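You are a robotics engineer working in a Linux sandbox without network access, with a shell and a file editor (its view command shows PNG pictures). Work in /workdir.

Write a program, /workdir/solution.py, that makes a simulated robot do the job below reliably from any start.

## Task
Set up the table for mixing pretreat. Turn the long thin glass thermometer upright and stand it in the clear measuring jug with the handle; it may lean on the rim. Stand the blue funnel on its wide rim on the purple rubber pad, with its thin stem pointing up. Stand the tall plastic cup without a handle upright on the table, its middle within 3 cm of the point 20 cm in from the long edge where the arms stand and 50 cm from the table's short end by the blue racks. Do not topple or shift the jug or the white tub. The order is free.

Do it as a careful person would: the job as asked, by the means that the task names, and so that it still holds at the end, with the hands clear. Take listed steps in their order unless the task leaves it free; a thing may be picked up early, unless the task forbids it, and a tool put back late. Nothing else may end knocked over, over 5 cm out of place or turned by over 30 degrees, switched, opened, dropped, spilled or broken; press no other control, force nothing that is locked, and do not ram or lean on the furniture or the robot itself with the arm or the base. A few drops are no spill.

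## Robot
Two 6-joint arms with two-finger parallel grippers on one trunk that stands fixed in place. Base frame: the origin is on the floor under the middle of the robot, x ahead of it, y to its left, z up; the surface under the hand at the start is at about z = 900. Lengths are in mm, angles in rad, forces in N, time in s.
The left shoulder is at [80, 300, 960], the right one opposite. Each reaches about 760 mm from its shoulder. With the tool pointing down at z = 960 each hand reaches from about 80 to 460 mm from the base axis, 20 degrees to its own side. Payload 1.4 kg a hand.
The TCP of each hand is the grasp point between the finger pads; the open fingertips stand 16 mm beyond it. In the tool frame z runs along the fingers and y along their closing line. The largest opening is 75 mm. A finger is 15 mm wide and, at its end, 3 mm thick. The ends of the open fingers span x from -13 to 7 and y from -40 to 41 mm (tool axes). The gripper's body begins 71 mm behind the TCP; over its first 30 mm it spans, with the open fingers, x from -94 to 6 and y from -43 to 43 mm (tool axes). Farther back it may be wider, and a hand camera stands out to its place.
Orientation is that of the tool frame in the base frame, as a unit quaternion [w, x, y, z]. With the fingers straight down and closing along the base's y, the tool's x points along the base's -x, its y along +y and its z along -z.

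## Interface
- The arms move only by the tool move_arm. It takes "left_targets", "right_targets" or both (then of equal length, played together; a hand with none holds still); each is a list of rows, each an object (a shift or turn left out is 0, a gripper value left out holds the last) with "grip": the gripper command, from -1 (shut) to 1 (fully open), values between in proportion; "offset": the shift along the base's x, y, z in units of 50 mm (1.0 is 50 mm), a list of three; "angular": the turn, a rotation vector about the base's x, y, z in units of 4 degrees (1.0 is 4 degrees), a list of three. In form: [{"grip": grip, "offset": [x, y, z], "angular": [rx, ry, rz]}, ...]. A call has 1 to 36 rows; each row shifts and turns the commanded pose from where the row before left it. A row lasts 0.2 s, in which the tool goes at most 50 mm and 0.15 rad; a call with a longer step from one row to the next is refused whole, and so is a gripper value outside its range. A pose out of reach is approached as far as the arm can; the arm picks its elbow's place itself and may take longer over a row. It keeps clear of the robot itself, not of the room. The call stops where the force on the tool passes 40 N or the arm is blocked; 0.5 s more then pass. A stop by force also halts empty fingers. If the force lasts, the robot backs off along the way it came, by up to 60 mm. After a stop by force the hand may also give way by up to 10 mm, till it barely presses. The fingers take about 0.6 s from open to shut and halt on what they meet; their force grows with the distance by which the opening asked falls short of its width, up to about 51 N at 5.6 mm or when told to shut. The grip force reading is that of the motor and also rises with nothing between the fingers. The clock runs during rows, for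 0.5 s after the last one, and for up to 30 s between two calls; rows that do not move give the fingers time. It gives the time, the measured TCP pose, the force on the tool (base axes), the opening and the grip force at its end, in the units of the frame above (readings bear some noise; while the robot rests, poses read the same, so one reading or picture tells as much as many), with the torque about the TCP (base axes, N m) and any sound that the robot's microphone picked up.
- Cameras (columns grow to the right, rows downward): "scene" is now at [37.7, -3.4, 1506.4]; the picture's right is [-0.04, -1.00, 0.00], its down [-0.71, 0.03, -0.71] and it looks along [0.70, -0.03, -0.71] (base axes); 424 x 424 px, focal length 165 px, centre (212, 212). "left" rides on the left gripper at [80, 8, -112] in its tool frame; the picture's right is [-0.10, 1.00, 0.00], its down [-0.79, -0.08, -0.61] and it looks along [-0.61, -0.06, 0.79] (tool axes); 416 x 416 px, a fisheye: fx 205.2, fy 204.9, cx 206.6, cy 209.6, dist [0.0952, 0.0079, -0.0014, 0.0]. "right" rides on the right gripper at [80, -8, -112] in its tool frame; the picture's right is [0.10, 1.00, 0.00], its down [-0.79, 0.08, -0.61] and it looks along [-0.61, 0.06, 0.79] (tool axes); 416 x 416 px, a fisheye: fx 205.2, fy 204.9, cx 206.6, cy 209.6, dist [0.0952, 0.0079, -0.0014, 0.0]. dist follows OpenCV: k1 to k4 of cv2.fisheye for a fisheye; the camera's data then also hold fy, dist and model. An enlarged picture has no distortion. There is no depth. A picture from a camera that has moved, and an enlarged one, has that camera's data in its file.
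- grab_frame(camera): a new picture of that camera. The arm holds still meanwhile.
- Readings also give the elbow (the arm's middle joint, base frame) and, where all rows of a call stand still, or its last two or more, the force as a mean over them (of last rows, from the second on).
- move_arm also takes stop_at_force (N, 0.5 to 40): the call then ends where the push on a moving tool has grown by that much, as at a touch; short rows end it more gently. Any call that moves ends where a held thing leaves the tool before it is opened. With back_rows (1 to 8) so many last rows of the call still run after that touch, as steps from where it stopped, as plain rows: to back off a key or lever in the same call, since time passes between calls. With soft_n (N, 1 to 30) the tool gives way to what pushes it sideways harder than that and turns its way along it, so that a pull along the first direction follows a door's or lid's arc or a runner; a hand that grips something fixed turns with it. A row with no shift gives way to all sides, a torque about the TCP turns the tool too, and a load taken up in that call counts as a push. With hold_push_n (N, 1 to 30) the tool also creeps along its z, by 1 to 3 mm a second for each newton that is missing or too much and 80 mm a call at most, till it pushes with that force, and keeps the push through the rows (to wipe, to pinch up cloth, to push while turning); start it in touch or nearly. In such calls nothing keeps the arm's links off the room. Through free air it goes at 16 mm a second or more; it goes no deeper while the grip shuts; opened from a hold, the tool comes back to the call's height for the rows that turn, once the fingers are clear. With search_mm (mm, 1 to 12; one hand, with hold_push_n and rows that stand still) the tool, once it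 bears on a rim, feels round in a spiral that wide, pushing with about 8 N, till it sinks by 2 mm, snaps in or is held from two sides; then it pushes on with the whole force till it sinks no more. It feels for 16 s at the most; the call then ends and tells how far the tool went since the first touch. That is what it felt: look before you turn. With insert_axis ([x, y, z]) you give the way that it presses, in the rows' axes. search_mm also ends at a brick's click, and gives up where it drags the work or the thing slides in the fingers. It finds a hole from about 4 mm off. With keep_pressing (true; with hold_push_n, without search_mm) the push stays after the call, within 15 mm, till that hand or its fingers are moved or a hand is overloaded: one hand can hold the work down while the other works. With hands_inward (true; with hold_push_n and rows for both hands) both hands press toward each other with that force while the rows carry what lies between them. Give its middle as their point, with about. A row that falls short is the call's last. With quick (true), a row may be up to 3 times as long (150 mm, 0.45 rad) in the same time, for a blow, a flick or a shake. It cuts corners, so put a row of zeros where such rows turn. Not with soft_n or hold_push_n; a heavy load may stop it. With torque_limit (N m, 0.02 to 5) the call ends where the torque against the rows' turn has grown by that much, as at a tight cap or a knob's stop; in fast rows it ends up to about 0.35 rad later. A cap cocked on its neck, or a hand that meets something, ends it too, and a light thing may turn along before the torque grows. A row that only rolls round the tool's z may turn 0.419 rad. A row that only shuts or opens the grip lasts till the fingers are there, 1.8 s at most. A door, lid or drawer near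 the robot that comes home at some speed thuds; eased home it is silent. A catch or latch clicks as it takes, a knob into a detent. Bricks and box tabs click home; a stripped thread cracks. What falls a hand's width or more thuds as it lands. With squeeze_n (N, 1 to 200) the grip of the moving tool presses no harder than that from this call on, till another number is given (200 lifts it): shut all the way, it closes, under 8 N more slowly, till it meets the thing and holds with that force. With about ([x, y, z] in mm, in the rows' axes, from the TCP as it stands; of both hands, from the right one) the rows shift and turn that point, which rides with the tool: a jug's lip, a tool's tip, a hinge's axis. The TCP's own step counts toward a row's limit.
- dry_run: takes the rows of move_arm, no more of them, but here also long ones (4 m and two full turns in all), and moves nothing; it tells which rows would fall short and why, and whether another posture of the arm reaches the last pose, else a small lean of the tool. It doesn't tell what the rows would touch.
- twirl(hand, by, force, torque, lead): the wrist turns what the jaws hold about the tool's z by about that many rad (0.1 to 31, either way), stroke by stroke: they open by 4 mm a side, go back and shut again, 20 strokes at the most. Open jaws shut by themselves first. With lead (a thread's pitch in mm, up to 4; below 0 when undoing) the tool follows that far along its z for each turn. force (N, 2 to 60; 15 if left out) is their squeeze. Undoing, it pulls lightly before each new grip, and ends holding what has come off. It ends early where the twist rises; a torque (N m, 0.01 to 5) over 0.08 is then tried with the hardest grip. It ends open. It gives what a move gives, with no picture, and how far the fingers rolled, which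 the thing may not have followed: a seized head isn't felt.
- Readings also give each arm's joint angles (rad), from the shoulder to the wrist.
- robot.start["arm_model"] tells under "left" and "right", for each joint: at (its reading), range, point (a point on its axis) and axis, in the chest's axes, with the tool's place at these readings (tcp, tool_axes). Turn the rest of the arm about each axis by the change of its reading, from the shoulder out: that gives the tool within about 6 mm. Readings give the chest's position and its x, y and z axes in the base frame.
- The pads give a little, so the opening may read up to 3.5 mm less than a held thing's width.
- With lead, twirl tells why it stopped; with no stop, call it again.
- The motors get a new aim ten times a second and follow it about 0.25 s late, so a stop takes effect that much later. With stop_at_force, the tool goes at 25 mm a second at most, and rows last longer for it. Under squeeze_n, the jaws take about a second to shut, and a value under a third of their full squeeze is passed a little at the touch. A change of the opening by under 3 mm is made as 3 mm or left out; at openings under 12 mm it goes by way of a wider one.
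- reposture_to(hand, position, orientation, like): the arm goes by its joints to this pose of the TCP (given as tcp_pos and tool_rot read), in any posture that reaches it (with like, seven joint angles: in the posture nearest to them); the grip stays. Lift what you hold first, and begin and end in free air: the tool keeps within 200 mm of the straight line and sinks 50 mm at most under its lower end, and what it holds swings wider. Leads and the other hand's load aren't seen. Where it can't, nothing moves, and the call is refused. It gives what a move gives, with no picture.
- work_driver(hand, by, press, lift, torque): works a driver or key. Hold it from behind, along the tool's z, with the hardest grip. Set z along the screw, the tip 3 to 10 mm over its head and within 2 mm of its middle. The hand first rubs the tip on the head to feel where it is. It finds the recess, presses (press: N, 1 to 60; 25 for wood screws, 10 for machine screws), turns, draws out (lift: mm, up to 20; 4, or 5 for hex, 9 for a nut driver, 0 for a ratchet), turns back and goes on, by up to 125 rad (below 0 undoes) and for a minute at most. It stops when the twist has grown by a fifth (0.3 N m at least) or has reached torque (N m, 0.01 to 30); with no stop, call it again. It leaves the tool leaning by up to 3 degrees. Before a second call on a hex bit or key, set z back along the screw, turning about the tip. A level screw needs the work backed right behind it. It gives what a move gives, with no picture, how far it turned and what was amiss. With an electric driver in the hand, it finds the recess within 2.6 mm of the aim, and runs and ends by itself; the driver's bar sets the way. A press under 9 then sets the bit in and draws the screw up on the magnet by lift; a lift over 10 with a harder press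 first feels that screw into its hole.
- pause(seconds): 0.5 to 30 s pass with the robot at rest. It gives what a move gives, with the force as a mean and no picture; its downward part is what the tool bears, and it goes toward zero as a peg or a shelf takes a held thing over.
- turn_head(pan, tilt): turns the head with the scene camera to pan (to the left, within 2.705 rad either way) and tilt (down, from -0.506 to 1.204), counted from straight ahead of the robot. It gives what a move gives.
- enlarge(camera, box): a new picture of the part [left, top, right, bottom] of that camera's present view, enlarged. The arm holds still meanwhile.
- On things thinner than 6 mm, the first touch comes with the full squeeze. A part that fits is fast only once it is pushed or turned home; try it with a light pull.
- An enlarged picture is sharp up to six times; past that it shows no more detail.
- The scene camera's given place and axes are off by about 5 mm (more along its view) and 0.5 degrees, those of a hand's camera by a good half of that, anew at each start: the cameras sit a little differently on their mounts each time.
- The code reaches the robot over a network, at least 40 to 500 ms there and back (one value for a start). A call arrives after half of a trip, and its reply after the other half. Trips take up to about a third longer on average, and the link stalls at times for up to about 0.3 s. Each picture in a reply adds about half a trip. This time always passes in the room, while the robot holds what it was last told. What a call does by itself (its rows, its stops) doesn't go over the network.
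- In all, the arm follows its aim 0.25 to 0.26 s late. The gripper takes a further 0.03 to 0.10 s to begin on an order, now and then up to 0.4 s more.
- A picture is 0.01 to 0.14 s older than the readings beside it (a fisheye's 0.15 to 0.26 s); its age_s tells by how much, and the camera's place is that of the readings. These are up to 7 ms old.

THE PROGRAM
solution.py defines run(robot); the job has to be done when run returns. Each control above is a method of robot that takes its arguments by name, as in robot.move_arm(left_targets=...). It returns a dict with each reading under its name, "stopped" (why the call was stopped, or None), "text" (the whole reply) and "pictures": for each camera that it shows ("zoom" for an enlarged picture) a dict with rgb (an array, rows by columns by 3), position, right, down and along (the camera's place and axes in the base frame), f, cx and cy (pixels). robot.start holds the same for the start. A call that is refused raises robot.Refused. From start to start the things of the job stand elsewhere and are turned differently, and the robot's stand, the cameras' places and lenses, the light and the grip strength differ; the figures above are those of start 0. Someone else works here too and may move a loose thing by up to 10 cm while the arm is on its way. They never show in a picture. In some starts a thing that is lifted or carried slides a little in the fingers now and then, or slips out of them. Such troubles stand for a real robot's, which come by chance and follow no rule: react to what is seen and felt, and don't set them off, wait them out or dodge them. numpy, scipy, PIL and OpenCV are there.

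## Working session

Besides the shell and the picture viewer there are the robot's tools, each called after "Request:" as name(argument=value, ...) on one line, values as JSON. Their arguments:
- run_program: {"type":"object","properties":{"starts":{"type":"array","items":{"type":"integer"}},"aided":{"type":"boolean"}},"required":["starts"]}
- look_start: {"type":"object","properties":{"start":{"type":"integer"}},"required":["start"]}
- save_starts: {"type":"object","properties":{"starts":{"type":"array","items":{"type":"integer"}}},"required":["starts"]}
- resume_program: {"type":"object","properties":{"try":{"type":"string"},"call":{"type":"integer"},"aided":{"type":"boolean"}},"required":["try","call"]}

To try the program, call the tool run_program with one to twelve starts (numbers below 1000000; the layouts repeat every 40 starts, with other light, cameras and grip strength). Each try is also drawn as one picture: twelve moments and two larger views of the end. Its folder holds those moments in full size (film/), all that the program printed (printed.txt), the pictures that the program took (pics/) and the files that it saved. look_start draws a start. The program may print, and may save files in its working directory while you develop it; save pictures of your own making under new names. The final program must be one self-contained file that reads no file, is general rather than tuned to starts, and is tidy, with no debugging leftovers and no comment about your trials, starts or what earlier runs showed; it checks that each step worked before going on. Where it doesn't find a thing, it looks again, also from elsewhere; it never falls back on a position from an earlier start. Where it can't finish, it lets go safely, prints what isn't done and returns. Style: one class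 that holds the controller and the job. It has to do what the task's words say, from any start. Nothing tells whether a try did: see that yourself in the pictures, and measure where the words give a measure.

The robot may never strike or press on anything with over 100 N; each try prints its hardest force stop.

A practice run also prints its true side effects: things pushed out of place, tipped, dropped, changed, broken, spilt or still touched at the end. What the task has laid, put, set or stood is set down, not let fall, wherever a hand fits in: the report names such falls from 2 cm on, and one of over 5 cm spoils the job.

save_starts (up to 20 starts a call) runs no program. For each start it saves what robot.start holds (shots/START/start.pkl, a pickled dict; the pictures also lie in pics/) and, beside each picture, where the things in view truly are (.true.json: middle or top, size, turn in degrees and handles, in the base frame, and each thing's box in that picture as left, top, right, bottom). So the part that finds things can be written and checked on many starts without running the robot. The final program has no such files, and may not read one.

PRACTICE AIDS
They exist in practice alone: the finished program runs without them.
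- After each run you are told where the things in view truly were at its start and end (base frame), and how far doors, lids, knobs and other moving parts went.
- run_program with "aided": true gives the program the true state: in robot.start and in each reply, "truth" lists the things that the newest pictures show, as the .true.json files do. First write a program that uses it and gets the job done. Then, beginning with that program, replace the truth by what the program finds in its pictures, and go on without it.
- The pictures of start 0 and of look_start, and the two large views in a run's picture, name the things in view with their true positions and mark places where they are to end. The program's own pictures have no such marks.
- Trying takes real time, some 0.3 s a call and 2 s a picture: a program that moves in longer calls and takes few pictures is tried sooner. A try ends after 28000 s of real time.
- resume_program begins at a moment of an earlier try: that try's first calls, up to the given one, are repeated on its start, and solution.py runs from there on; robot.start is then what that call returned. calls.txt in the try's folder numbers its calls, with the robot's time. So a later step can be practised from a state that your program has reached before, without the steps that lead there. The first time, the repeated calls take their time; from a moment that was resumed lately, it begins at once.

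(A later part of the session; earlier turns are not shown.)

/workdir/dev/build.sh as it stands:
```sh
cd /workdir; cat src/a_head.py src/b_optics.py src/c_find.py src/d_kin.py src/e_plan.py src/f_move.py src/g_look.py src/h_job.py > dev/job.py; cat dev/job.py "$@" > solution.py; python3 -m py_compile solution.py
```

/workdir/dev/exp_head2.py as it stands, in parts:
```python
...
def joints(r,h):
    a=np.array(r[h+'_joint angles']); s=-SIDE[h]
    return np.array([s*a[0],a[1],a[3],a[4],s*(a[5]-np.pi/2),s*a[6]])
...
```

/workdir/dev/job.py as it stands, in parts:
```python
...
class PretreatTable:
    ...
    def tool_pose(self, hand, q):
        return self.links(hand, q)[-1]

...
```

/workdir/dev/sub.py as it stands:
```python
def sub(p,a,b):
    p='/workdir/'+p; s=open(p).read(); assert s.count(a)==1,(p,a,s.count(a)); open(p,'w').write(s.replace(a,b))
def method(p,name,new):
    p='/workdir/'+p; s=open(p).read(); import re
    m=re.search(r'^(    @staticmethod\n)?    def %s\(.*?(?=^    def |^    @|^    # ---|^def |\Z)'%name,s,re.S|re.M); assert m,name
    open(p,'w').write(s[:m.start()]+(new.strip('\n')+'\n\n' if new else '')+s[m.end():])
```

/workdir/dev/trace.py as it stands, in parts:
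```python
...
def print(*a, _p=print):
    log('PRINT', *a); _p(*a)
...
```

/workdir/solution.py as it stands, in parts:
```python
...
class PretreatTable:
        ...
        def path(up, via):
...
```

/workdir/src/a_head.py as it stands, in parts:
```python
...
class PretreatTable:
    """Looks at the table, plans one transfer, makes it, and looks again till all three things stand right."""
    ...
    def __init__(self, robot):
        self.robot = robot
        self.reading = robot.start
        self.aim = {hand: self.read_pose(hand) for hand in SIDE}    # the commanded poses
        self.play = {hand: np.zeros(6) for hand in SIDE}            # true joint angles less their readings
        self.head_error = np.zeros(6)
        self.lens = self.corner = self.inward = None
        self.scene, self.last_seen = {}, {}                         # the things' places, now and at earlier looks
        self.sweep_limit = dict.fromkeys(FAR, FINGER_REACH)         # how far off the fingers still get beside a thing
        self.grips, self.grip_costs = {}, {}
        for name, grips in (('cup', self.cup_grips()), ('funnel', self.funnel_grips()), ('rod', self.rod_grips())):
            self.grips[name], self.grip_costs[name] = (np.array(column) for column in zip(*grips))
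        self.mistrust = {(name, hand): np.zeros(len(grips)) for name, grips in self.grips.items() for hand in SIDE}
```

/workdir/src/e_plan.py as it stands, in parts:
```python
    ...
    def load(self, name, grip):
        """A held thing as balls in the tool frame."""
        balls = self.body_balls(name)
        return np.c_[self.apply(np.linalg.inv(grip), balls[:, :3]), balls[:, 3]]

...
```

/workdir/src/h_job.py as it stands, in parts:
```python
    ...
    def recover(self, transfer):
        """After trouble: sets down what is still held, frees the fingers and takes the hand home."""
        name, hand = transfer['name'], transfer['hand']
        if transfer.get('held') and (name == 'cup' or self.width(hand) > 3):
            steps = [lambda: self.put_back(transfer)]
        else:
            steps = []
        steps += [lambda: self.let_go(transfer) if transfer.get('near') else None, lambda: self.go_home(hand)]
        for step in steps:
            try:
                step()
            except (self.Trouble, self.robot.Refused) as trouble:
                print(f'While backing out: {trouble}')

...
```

```bash
cd /workdir; cat > dev/t32.py <<'E'
import sys,json,numpy as np,types,pickle,os,glob
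src=''.join(open('src/'+f).read()+'\n' for f in sorted(os.listdir('src')) if f.endswith('.py'))
m=types.ModuleType('m'); exec(src,m.__dict__)
c=m.PretreatTable.__new__(m.PretreatTable)
np.set_printoptions(precision=3,suppress=True,linewidth=200)
for f in sorted(glob.glob('runs/03[0-3]_*/joints.pkl')+glob.glob('runs/02[6-9]_*/joints.pkl')):
    J=pickle.load(open(f,'rb'))
    for a,b in zip(J,J[1:]):
        if b[0]==a[0]+1 and b[3][2]<0.55 and np.abs(b[3]-a[3]).max()<0.06:
            h=b[1]; z=lambda q:c.tool_pose(h,q)[2,3]
            print(f[5:-11],b[0],'elb aim %.3f got %.3f->%.3f'%(b[3][2],a[4][2],b[4][2]),'daim',(b[3]-a[3])[1:4],'dgot',(b[4]-a[4])[1:4],'dz aim %.0f got %.0f; lag %.0f->%.0f'%(z(b[3])-z(a[3]),z(b[4])-z(a[4]),z(a[4])-z(a[3]),z(b[4])-z(b[3])),'F %.0f'%np.linalg.norm(b[5]))
E
python3 dev/t32.py | tail -70
```

```text
027_start2 173 elb aim 0.526 got 0.513->0.527 daim [0.005 0.    0.017] dgot [0.005 0.014 0.003] dz aim -6 got -10; lag 12->8 F 4
027_start2 176 elb aim 0.543 got 0.517->0.534 daim [-0.01   0.    -0.006] dgot [-0.018  0.017 -0.016] dz aim 7 got 7; lag -11->-11 F 9
027_start6 40 elb aim 0.455 got 0.433->0.464 daim [ 0.014 -0.    -0.01 ] dgot [ 0.003  0.031 -0.027] dz aim -7 got -9; lag 6->4 F 2
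027_start6 41 elb aim 0.455 got 0.464->0.473 daim [-0.031  0.     0.   ] dgot [-0.01   0.009 -0.005] dz aim 17 got 3; lag 4->-11 F 7
027_start6 44 elb aim 0.495 got 0.466->0.511 daim [ 0.011  0.    -0.007] dgot [-0.005  0.045 -0.038] dz aim -6 got -9; lag 10->7 F 6
027_start6 45 elb aim 0.495 got 0.511->0.501 daim [-0.038  0.     0.009] dgot [ 0.002 -0.01   0.014] dz aim 21 got 1; lag 7->-13 F 3
028_start22 193 elb aim 0.439 got 0.431->0.377 daim [ 0.008  0.    -0.004] dgot [ 0.036 -0.054  0.025] dz aim -5 got -6; lag 9->8 F 6
028_start22 194 elb aim 0.492 got 0.377->0.483 daim [-0.044  0.052 -0.027] dgot [-0.043  0.106 -0.049] dz aim 13 got -8; lag 8->-14 F 14
028_start23 54 elb aim 0.470 got 0.483->0.497 daim [ 0.009 -0.     0.008] dgot [ 0.008  0.014 -0.01 ] dz aim -9 got -10; lag 13->11 F 5
028_start23 55 elb aim 0.492 got 0.497->0.510 daim [-0.03   0.021 -0.018] dgot [-0.007  0.013  0.014] dz aim 16 got -5; lag 11->-10 F 7
028_start23 70 elb aim 0.458 got 0.501->0.464 daim [0.009 0.    0.018] dgot [ 0.024 -0.037  0.037] dz aim -11 got -8; lag 15->17 F 15
028_start23 86 elb aim 0.535 got 0.565->0.559 daim [ 0.008 -0.     0.008] dgot [ 0.028 -0.006  0.024] dz aim -8 got -23; lag 12->-3 F 16
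028_start23 87 elb aim 0.535 got 0.559->0.538 daim [-0.033  0.    -0.028] dgot [-0.006 -0.021 -0.008] dz aim 30 got 16; lag -3->-17 F 16
028_start29 95 elb aim 0.467 got 0.471->0.461 daim [ 0.004 -0.     0.005] dgot [ 0.009 -0.01   0.016] dz aim -4 got -5; lag 7->6 F 5
028_start32 129 elb aim 0.437 got 0.443->0.469 daim [ 0.004 -0.     0.006] dgot [ 0.003  0.026 -0.01 ] dz aim -4 got -11; lag 7->0 F 13
028_start33 32 elb aim 0.448 got 0.431->0.452 daim [ 0.011 -0.     0.011] dgot [0.005 0.021 0.002] dz aim -11 got -14; lag 8->5 F 10
028_start33 33 elb aim 0.448 got 0.452->0.429 daim [-0.026  0.    -0.021] dgot [ 0.002 -0.023 -0.002] dz aim 24 got 10; lag 5->-9 F 5
029_start37 61 elb aim 0.474 got 0.531->0.494 daim [ 0.002 -0.    -0.037] dgot [ 0.019 -0.037 -0.018] dz aim 6 got 7; lag 5->6 F 1
029_start37 62 elb aim 0.474 got 0.494->0.497 daim [0.002 0.    0.033] dgot [0.014 0.003 0.028] dz aim -8 got -17; lag 6->-3 F 8
029_start37 77 elb aim 0.457 got 0.475->0.463 daim [0.005 0.    0.006] dgot [ 0.011 -0.012  0.008] dz aim -5 got -4; lag 9->10 F 15
029_start37 78 elb aim 0.420 got 0.463->0.419 daim [ 0.014 -0.037  0.013] dgot [ 0.019 -0.044  0.018] dz aim 5 got 3; lag 10->8 F 4
029_start37 94 elb aim 0.448 got 0.435->0.449 daim [-0.017  0.027 -0.016] dgot [ 0.006  0.014 -0.006] dz aim 3 got -10; lag 5->-8 F 9
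029_start39 125 elb aim 0.533 got 0.553->0.553 daim [-0.     0.    -0.018] dgot [ 0.003  0.    -0.016] dz aim 4 got 2; lag 1->-2 F 10
030_start39 126 elb aim 0.494 got 0.538->0.527 daim [-0.034 -0.    -0.03 ] dgot [-0.006 -0.011 -0.005] dz aim 29 got 10; lag -2->-21 F 2
030_start39 127 elb aim 0.494 got 0.527->0.531 daim [0.021 0.    0.016] dgot [ 0.     0.004 -0.006] dz aim -17 got -0; lag -21->-4 F 4
032_start22 32 elb aim 0.436 got 0.466->0.442 daim [ 0.007 -0.    -0.023] dgot [ 0.019 -0.024  0.   ] dz aim 0 got -2; lag 8->5 F 8
032_start22 33 elb aim 0.489 got 0.442->0.494 daim [-0.042  0.053 -0.009] dgot [-0.012  0.052 -0.016] dz aim 8 got -13; lag 5->-15 F 7
033_start57 31 elb aim 0.462 got 0.504->0.478 daim [ 0.    -0.    -0.029] dgot [ 0.008 -0.026 -0.012] dz aim 7 got 9; lag 3->6 F 2
033_start57 32 elb aim 0.462 got 0.478->0.487 daim [0.006 0.    0.024] dgot [0.002 0.009 0.007] dz aim -10 got -8; lag 6->9 F 11
033_start57 33 elb aim 0.509 got 0.487->0.510 daim [-0.039  0.047 -0.022] dgot [-0.002  0.023 -0.007] dz aim 12 got -8; lag 9->-11 F 2
033_start57 48 elb aim 0.464 got 0.473->0.442 daim [ 0.007  0.    -0.012] dgot [ 0.019 -0.031  0.007] dz aim -2 got -1; lag 8->9 F 10
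033_start57 49 elb aim 0.464 got 0.442->0.440 daim [0.007 0.    0.026] dgot [ 0.009 -0.002  0.019] dz aim -11 got -10; lag 9->11 F 9
033_start63 30 elb aim 0.479 got 0.522->0.506 daim [-0.034  0.    -0.029] dgot [-0.001 -0.016 -0.012] dz aim 32 got 11; lag -0->-21 F 3
033_start63 31 elb aim 0.479 got 0.506->0.494 daim [0.024 0.    0.019] dgot [ 0.001 -0.012  0.01 ] dz aim -22 got 3; lag -21->4 F 2
033_start63 32 elb aim 0.500 got 0.494->0.503 daim [0.005 0.021 0.004] dgot [0.002 0.009 0.014] dz aim -15 got -9; lag 4->9 F 11
033_start63 46 elb aim 0.462 got 0.492->0.476 daim [0.004 0.    0.   ] dgot [ 0.009 -0.016  0.007] dz aim -3 got -0; lag 7->10 F 2
033_start63 47 elb aim 0.514 got 0.476->0.510 daim [-0.04   0.052 -0.031] dgot [ 0.     0.034 -0.02 ] dz aim 12 got -12; lag 10->-13 F 6
033_start63 61 elb aim 0.426 got 0.440->0.415 daim [0.017 0.    0.001] dgot [ 0.037 -0.025  0.016] dz aim -13 got -19; lag 17->11 F 6
033_start63 62 elb aim 0.426 got 0.415->0.421 daim [-0.024 -0.    -0.004] dgot [0.    0.006 0.001] dz aim 19 got -3; lag 11->-11 F 8
033_start63 77 elb aim 0.432 got 0.476->0.435 daim [ 0.002 -0.     0.015] dgot [ 0.021 -0.041  0.04 ] dz aim -4 got -5; lag 9->8 F 13
033_start63 120 elb aim 0.506 got 0.524->0.546 daim [ 0.007 -0.     0.01 ] dgot [0.014 0.022 0.019] dz aim -7 got -25; lag 11->-7 F 8
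033_start63 121 elb aim 0.506 got 0.546->0.510 daim [-0.04   0.    -0.038] dgot [-0.005 -0.036 -0.019] dz aim 38 got 25; lag -7->-19 F 11
033_start64 43 elb aim 0.453 got 0.469->0.475 daim [0.008 0.    0.015] dgot [-0.007  0.006 -0.011] dz aim -10 got 5; lag 14->28 F 16
033_start64 44 elb aim 0.453 got 0.475->0.485 daim [0.012 0.    0.023] dgot [0.031 0.01  0.052] dz aim -14 got -39; lag 28->3 F 2
033_start64 59 elb aim 0.462 got 0.476->0.457 daim [0.011 0.    0.01 ] dgot [-0.001 -0.019 -0.037] dz aim -10 got 17; lag 14->41 F 8
033_start64 73 elb aim 0.431 got 0.494->0.485 daim [0.013 0.    0.009] dgot [ 0.011 -0.009 -0.01 ] dz aim -11 got -2; lag 15->25 F 17
033_start64 74 elb aim 0.431 got 0.485->0.517 daim [ 0.007 -0.     0.023] dgot [0.021 0.032 0.052] dz aim -9 got -40; lag 25->-6 F 39
033_start64 89 elb aim 0.485 got 0.527->0.518 daim [ 0.013 -0.     0.023] dgot [ 0.037 -0.009  0.061] dz aim -14 got -34; lag 18->-3 F 3
033_start64 90 elb aim 0.485 got 0.518->0.501 daim [-0.042  0.    -0.047] dgot [-0.025 -0.017 -0.04 ] dz aim 39 got 33; lag -3->-9 F 6
033_start66 31 elb aim 0.480 got 0.511->0.501 daim [0.004 0.    0.004] dgot [ 0.006 -0.01   0.016] dz aim -4 got -4; lag 8->9 F 10
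033_start66 32 elb aim 0.489 got 0.501->0.485 daim [-0.01   0.009 -0.018] dgot [ 0.007 -0.016  0.002] dz aim 8 got 2; lag 9->4 F 7
033_start66 46 elb aim 0.478 got 0.499->0.525 daim [ 0.007 -0.    -0.018] dgot [-0.003  0.026 -0.034] dz aim -1 got -3; lag 8->6 F 9
033_start66 47 elb aim 0.478 got 0.525->0.466 daim [-0.043  0.     0.017] dgot [ 0.01  -0.059  0.053] dz aim 28 got 9; lag 6->-13 F 4
033_start66 48 elb aim 0.499 got 0.466->0.513 daim [ 0.026  0.021 -0.014] dgot [-0.003  0.047 -0.03 ] dz aim -26 got -14; lag -13->0 F 6
033_start66 62 elb aim 0.473 got 0.464->0.471 daim [ 0.008  0.    -0.005] dgot [ 0.002  0.007 -0.009] dz aim -5 got -3; lag 9->11 F 9
033_start66 63 elb aim 0.494 got 0.471->0.483 daim [-0.026  0.021 -0.011] dgot [-0.002  0.012 -0.005] dz aim 12 got -3; lag 11->-5 F 5
033_start66 77 elb aim 0.426 got 0.478->0.461 daim [0.004 0.    0.001] dgot [ 0.01  -0.017  0.008] dz aim -3 got -1; lag 8->9 F 7
033_start66 78 elb aim 0.475 got 0.461->0.468 daim [-0.031  0.049 -0.029] dgot [0.006 0.007 0.002] dz aim 6 got -8; lag 9->-5 F 5
033_start66 92 elb aim 0.449 got 0.400->0.450 daim [ 0.028 -0.    -0.006] dgot [ 0.005  0.05  -0.038] dz aim -19 got -19; lag 9->9 F 3
033_start66 93 elb aim 0.449 got 0.450->0.429 daim [-0.041 -0.     0.009] dgot [-0.01  -0.021  0.029] dz aim 28 got 11; lag 9->-8 F 10
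033_start66 94 elb aim 0.495 got 0.429->0.480 daim [-0.019  0.046 -0.031] dgot [-0.016  0.051 -0.033] dz aim -1 got -5; lag -8->-13 F 3
033_start66 122 elb aim 0.455 got 0.478->0.459 daim [ 0.008  0.    -0.019] dgot [ 0.013 -0.019 -0.005] dz aim -1 got 1; lag 9->11 F 2
033_start66 123 elb aim 0.455 got 0.459->0.456 daim [0.004 0.    0.02 ] dgot [ 0.007 -0.003  0.021] dz aim -8 got -9; lag 11->11 F 7
033_start66 138 elb aim 0.519 got 0.499->0.506 daim [0.013 0.    0.013] dgot [0.009 0.007 0.007] dz aim -12 got -11; lag 9->10 F 3
033_start66 139 elb aim 0.519 got 0.506->0.501 daim [-0.019  0.    -0.014] dgot [ 0.    -0.005  0.   ] dz aim 17 got 2; lag 10->-5 F 2
033_start68 140 elb aim 0.510 got 0.517->0.541 daim [-0.017  0.    -0.011] dgot [-0.051  0.024 -0.021] dz aim 13 got 25; lag -18->-5 F 9
033_start68 141 elb aim 0.510 got 0.541->0.485 daim [0.022 0.    0.006] dgot [ 0.046 -0.056  0.044] dz aim -14 got -13; lag -5->-4 F 4
033_start77 31 elb aim 0.431 got 0.487->0.459 daim [-0.04 -0.    0.  ] dgot [-0.002 -0.028  0.021] dz aim 30 got 10; lag 1->-19 F 11
033_start77 32 elb aim 0.431 got 0.459->0.426 daim [ 0.03   0.    -0.022] dgot [ 0.007 -0.033 -0.011] dz aim -17 got 13; lag -19->11 F 11
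033_start77 33 elb aim 0.486 got 0.426->0.499 daim [-0.024  0.055 -0.01 ] dgot [-0.005  0.073 -0.019] dz aim -6 got -27; lag 11->-10 F 1
```

```bash
cd /workdir; python3 - <<'E'
import sys,re; sys.path.insert(0,'dev')
from sub import *
sub('src/a_head.py',"""        self.reading = robot.start
""","""        self.mishaps = self.Trouble, robot.Refused, ValueError      # the last from a fit that breaks down
        self.reading = robot.start
""")
s=open('src/h_job.py').read().replace("except (self.Trouble, self.robot.Refused) as trouble:","except self.mishaps as trouble:"); open('src/h_job.py','w').write(s)
E
sh dev/build.sh; python3 -m pyflakes solution.py 2>&1 | head; python3 - <<'E'
import re
s=open('/workdir/solution.py').read()
for n in re.findall(r'^    def (\w+)',s,re.M)+re.findall(r'\b[A-Z][A-Z_]+\b(?=[^\n]*=)',s.split('class ')[0]):
    if len(re.findall(r'\b'+n+r'\b',s))<2: print('unused',n)
E
for f in src/*.py; do awk -v f=$f 'length>120{print f":"NR": "$0}' $f; done | sed 's/:  \+/: /' | cut -c5-
```

```text
python3.13: No module named pyflakes
unused __init__
a_head.py:48: FINGER_BALLS = np.array([(0, 1, 9, 7), (-4, 3, -8, 11), (-12, 6, -27, 18), (-14, 10, -52, 20), (-55, 8, -55, 24)], float)
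b_optics.py:120: merit = ((mid >= left) & (mid > right)) * mid ** 2 / (mid ** 2 + 0.03 ** 2) * np.exp(-0.5 * (steps / width) ** 2)
c_find.py:57: return {'red': redness - 0.25, 'pale red': redness - 0.09, 'yellow': np.minimum(red - blue, green - blue) - 0.27,
c_find.py:74: half = np.arccos(np.clip((r0 + (r1 - r0) / height * offset[:, 2:]) / np.hypot(offset[:, :1], offset[:, 1:2]), -1, 1))
c_find.py:77: left, right, base = self.heading(bearing + half), self.heading(bearing - half), bearing + half * np.linspace(-1, 1, 9)
c_find.py:78: wall = [(out * (r0 + (r1 - r0) * up) + height * up * UP, out * (r1 - r0) + height * UP + 0 * up) for out in (left, right)]
c_find.py:112: feet = self.on_table(*np.meshgrid(np.arange(25, TABLE_DEPTH - 20, 5), np.arange(25, WORK_LENGTH, 6))).reshape(-1, 3)
c_find.py:145: """The middle of the pad's top and the direction of its length: where it covers most purple and least bare table."""
c_find.py:147: spots = self.on_table(*np.meshgrid(np.arange(0, TABLE_DEPTH, step), np.arange(0, WORK_LENGTH, step))) + PAD_SIZE[2] * UP
c_find.py:149: purple, white = ((self.sample(self.excess(view, colour), pixels) > 0) & self.in_sight(view, pixels) for colour in ('purple', 'white'))
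c_find.py:154: cover = cv2.filter2D(votes, -1, (self.pad_gap((0, way), around) < 2).astype(np.float32), borderType=cv2.BORDER_CONSTANT)
c_find.py:168: if abs(np.linalg.norm(collar - bulb) - COLLAR_AT + BULB_AT) < 20 and self.edge_gap((bulb + collar) / 2) > 0]
c_find.py:176: """The lower end of the thermometer and its direction, where its shaft runs from its collar down into the jug."""
c_find.py:177: floor = np.array([(x, y, 10) for x in range(-48, 49, 2) for y in range(-48, 49, 2) if np.hypot(x, y) < 49]) + jug
d_kin.py:47: return elbow, forearm, wrist, wrist @ self.turn(0, q[..., 4]) @ self.turn(2, q[..., 5]) @ self.shift(WRIST_TO_TCP)
d_kin.py:85: tiers = {'cup': [(50, 141)], 'tub': [(49, 110)], 'jug': [(112, 147)], 'funnel': [(78, 8), (50, 30), (30, 60), (12, 126)]}
d_kin.py:89: """The robot's trunk, the press and the things of a scene as cylinders; a thing that doesn't show counts where it last was."""
d_kin.py:91: things = [self.cylinders_of(name, place) for name, place in {**self.last_seen, **scene}.items() if name not in skip]
d_kin.py:125: """The first of these paths (arrays of joint angles) that keeps well clear, else the best that is clear at all."""
d_kin.py:130: travel = np.append(0, np.linalg.norm(np.diff(self.tool_pose(hand, path)[:, :3, 3], axis=0), axis=1).cumsum())
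d_kin.py:141: legs = [np.linspace(a, b, int(np.nan_to_num(np.abs((b - a) / step).max())) + 2)[1:] for a, b in zip(stops, stops[1:])]
d_kin.py:159: options = sorted(([start, *a, *b, *c, end] for a in escapes(start) for b in middles for c in escapes(end)), key=length)
d_kin.py:170: high = [self.drawn_back(hand, pose, level - pose[2, 3], 0.5 * (level - pose[2, 3]))[:3, 3] for pose in (start, end)]
d_kin.py:172: track = self.through([stop(a, twist_a), stop(high[0], twist_a), *middle, stop(high[1], twist_b), stop(b, twist_b)],
e_plan.py:14: yield wall @ self.shift(corner) @ self.facing(tilt) @ self.shift([-6.5, 0, -16]), (17 - depth) ** 2 / 8 + abs(tilt - 45) / 60
e_plan.py:20: yield self.shift([0, 0, height]) @ self.facing(tilt) @ self.shift([0, 0, -short]), abs(tilt - 30) / 30 + (short / 4) ** 2
e_plan.py:24: for at, tilt, lean, flip in itertools.product((90, 150, 205, 230, 255), (50, 62, 75, 90, 103), (-8, 0, 8), (0, np.pi)):
e_plan.py:67: strain = (3 * np.maximum(1 - np.minimum(q - JOINT_LOW, JOINT_HIGH - q) / JOINT_RESERVE, 0) ** 1.5).max(0).sum(-1)
e_plan.py:94: return scene['pad'][0] if 'pad' in scene and self.room_for(name, scene['pad'][0], scene, 'pad') > 0 else None
e_plan.py:104: worth = [np.linalg.norm(end + 220 * way - self.mount('right')) + 0.5 * np.linalg.norm(end + 220 * way - self.mount('left'))
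e_plan.py:108: worth = [sum(abs(np.linalg.norm(p - self.mount(hand)) - 520) for hand in SIDE) + 0.3 * np.linalg.norm(p - scene[name])
e_plan.py:159: for frame, things, standing in ((transfer['from'], scene, False), (transfer['to'], {**scene, name: transfer['place']}, in_jug)):
e_plan.py:174: if best[0] < STOPOVER_COST + 3 or not all(any(np.isfinite(s[h][0]).any() for h in SIDE) for s in (source, target)):
e_plan.py:187: best = min(best, (cost + self.toll(second, {**scene, name: first['place']}), first), key=lambda route: route[0])
e_plan.py:191: """The cost of the best order in which to place these things, each one left undone counting 100, and its first transfer."""
e_plan.py:196: cost, first = (np.inf, None) if place is None else self.route(name, scene, self.site(name, place, scene), place)
e_plan.py:212: asides = (t for place in places[::8] for t in self.transfers(name, source, self.site(name, place, self.scene), place)[:1])
e_plan.py:221: """Shut fingers that come beside a thing, push it sideways and draw it toward the arm as they go; and where it ends."""
e_plan.py:240: options.append({'worth': gain * min(room + 20, 70), 'name': name, 'hand': hand, 'side': side, 'poses': poses})
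e_plan.py:265: places = self.apply(frame, np.array([(-drawn, stroke, 0), (0, stroke, 0), (-drawn / 2, stroke / 2, 0)]) * [1, side, 1])
e_plan.py:276: costs.append(cost + self.effort(hand, self.joints_for(hand, track[:, None] @ grips), self.obstacles(self.scene, 'rod'), 10))
e_plan.py:280: """A transfer in which the thermometer rakes one of these things nearer, or goes where it can be taken for that; or None."""
f_move.py:46: at = np.interp(marks[-1] * (times - 0.33 * np.sin(2 * np.pi * times) / (2 * np.pi)), marks, np.arange(len(poses)))
g_look.py:8: return self.as_view(self.robot.enlarge(camera='scene', box=[left, top, left + size, top + size])['pictures']['zoom'])
g_look.py:13: return self.displaced(self.enlarged((pixels.min(0) + pixels.max(0)) / 2, np.ptp(pixels, axis=0).max() + 16), self.head_error)
g_look.py:30: parts.append(np.array([(x, y, z) for x, z in ((8, -58), (-20, -160), (40, -160)) for y in np.linspace(-62, 62, 5)]))
g_look.py:46: """Fits a model from those few of many starts whose outlines the picture supports best, seeking edges that far."""
g_look.py:73: return [self.moved(back @ self.shift(x[..., 6:] @ np.eye(2, 3)), *outline(held))] + [self.moved(back, *edge) for edge in edges]
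g_look.py:83: """From the hand camera's view of bulb, collar and shaft: the play of the joints and the thermometer's place, or None."""
g_look.py:95: by_marks, leeway, seen = self.fit_marks(view, lambda x: self.apply(placed(x), end + np.outer([BULB_AT, COLLAR_AT], way)),
g_look.py:101: return (self.strayed(hand, x[:6]), (end + np.append(x[6:8], 0), way)) if seen or merit > SIGHT_MERIT['rod'] else None
g_look.py:119: starts = np.array(list(itertools.product((-8, -4, 0, 4, 8), (-3, 0, 3), np.arange(-24, 7, 3), swing * np.linspace(-2.5, 2.5, 11),
g_look.py:134: balls = [centre + radius * corners for centre, radius in zip(self.apply(tool, HAND_BALLS[:, :3]), HAND_BALLS[:, 3])]
g_look.py:163: view = self.close_up(np.vstack([marks(np.zeros(5)) + margin for margin in np.vstack([np.eye(3), -np.eye(3)]) * 45]))
g_look.py:182: self.follow(hand, self.free_path(hand, self.true_joints(hand), lookout, self.obstacles(self.scene), self.width(hand)), 0.9)
g_look.py:191: x, merits = self.best_fit(view, outlines, starts, lambda x, _: [(view, *part) for part in parts(x)], spread, prior, 6)
g_look.py:224: place = self.find_standing_rod(view or self.close_up(np.vstack([ring, ring + ROD_LENGTH * UP])), self.scene['jug'])
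g_look.py:229: """Adds to a scene that lacks something what the scene camera shows; pad, jug and tub may stay hidden once they are known."""
g_look.py:232: self.scene.update({name: place for name, place in self.last_seen.items() if name not in (*TASKS, *self.scene)})
g_look.py:236: """Looks at the whole table; for what doesn't show, it looks more closely, then with the hands' cameras, then again."""
h_job.py:7: return all(self.reachable(hand, pose) for pose in self.key_poses(name, hand, transfer[end], transfer['grip'], in_jug))
h_job.py:12: options = self.transfers(name, self.site(name, self.scene[name], self.scene), self.site(name, place, self.scene), place)
h_job.py:27: """Takes the empty hand to short of a pose, where its camera sees the thing and would clear it even if it was moved."""
h_job.py:34: cylinders = np.vstack([self.obstacles(self.scene), self.cylinders_of(name, self.scene[name]) + [0, 0, margin, 0]])
h_job.py:46: self.come_near(name, hand, self.approach(name, hand, transfer['from'] @ transfer['grip']), OPENING[name])
h_job.py:61: """Lowers the tool over a pose till the fingertips, or what they hold, bear lightly on something; whether they do."""
h_job.py:116: (cost,), (transfer['to'],) = self.rate(name, hand, frames, transfer['grip'][None], self.obstacles(self.scene, name), in_jug)
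h_job.py:187: transfer['seen grip'], marks = self.sight_held_rod(hand, self.shift([height, 0, 0]) @ transfer['seen grip'], True)
h_job.py:229: (cost,), (frame,) = self.rate('rod', hand, self.frames_at('rod', place), transfer['grip'][None], self.obstacles(self.scene, 'rod'))
h_job.py:230: if np.isfinite(cost) and self.room_for('rod', place, self.scene) > 0 and self.swing_rod(transfer, self.lifted('rod', hand, frame)):
h_job.py:244: path = self.free_path(hand, self.true_joints(hand), self.home(hand), self.obstacles(self.scene), self.width(hand))
```

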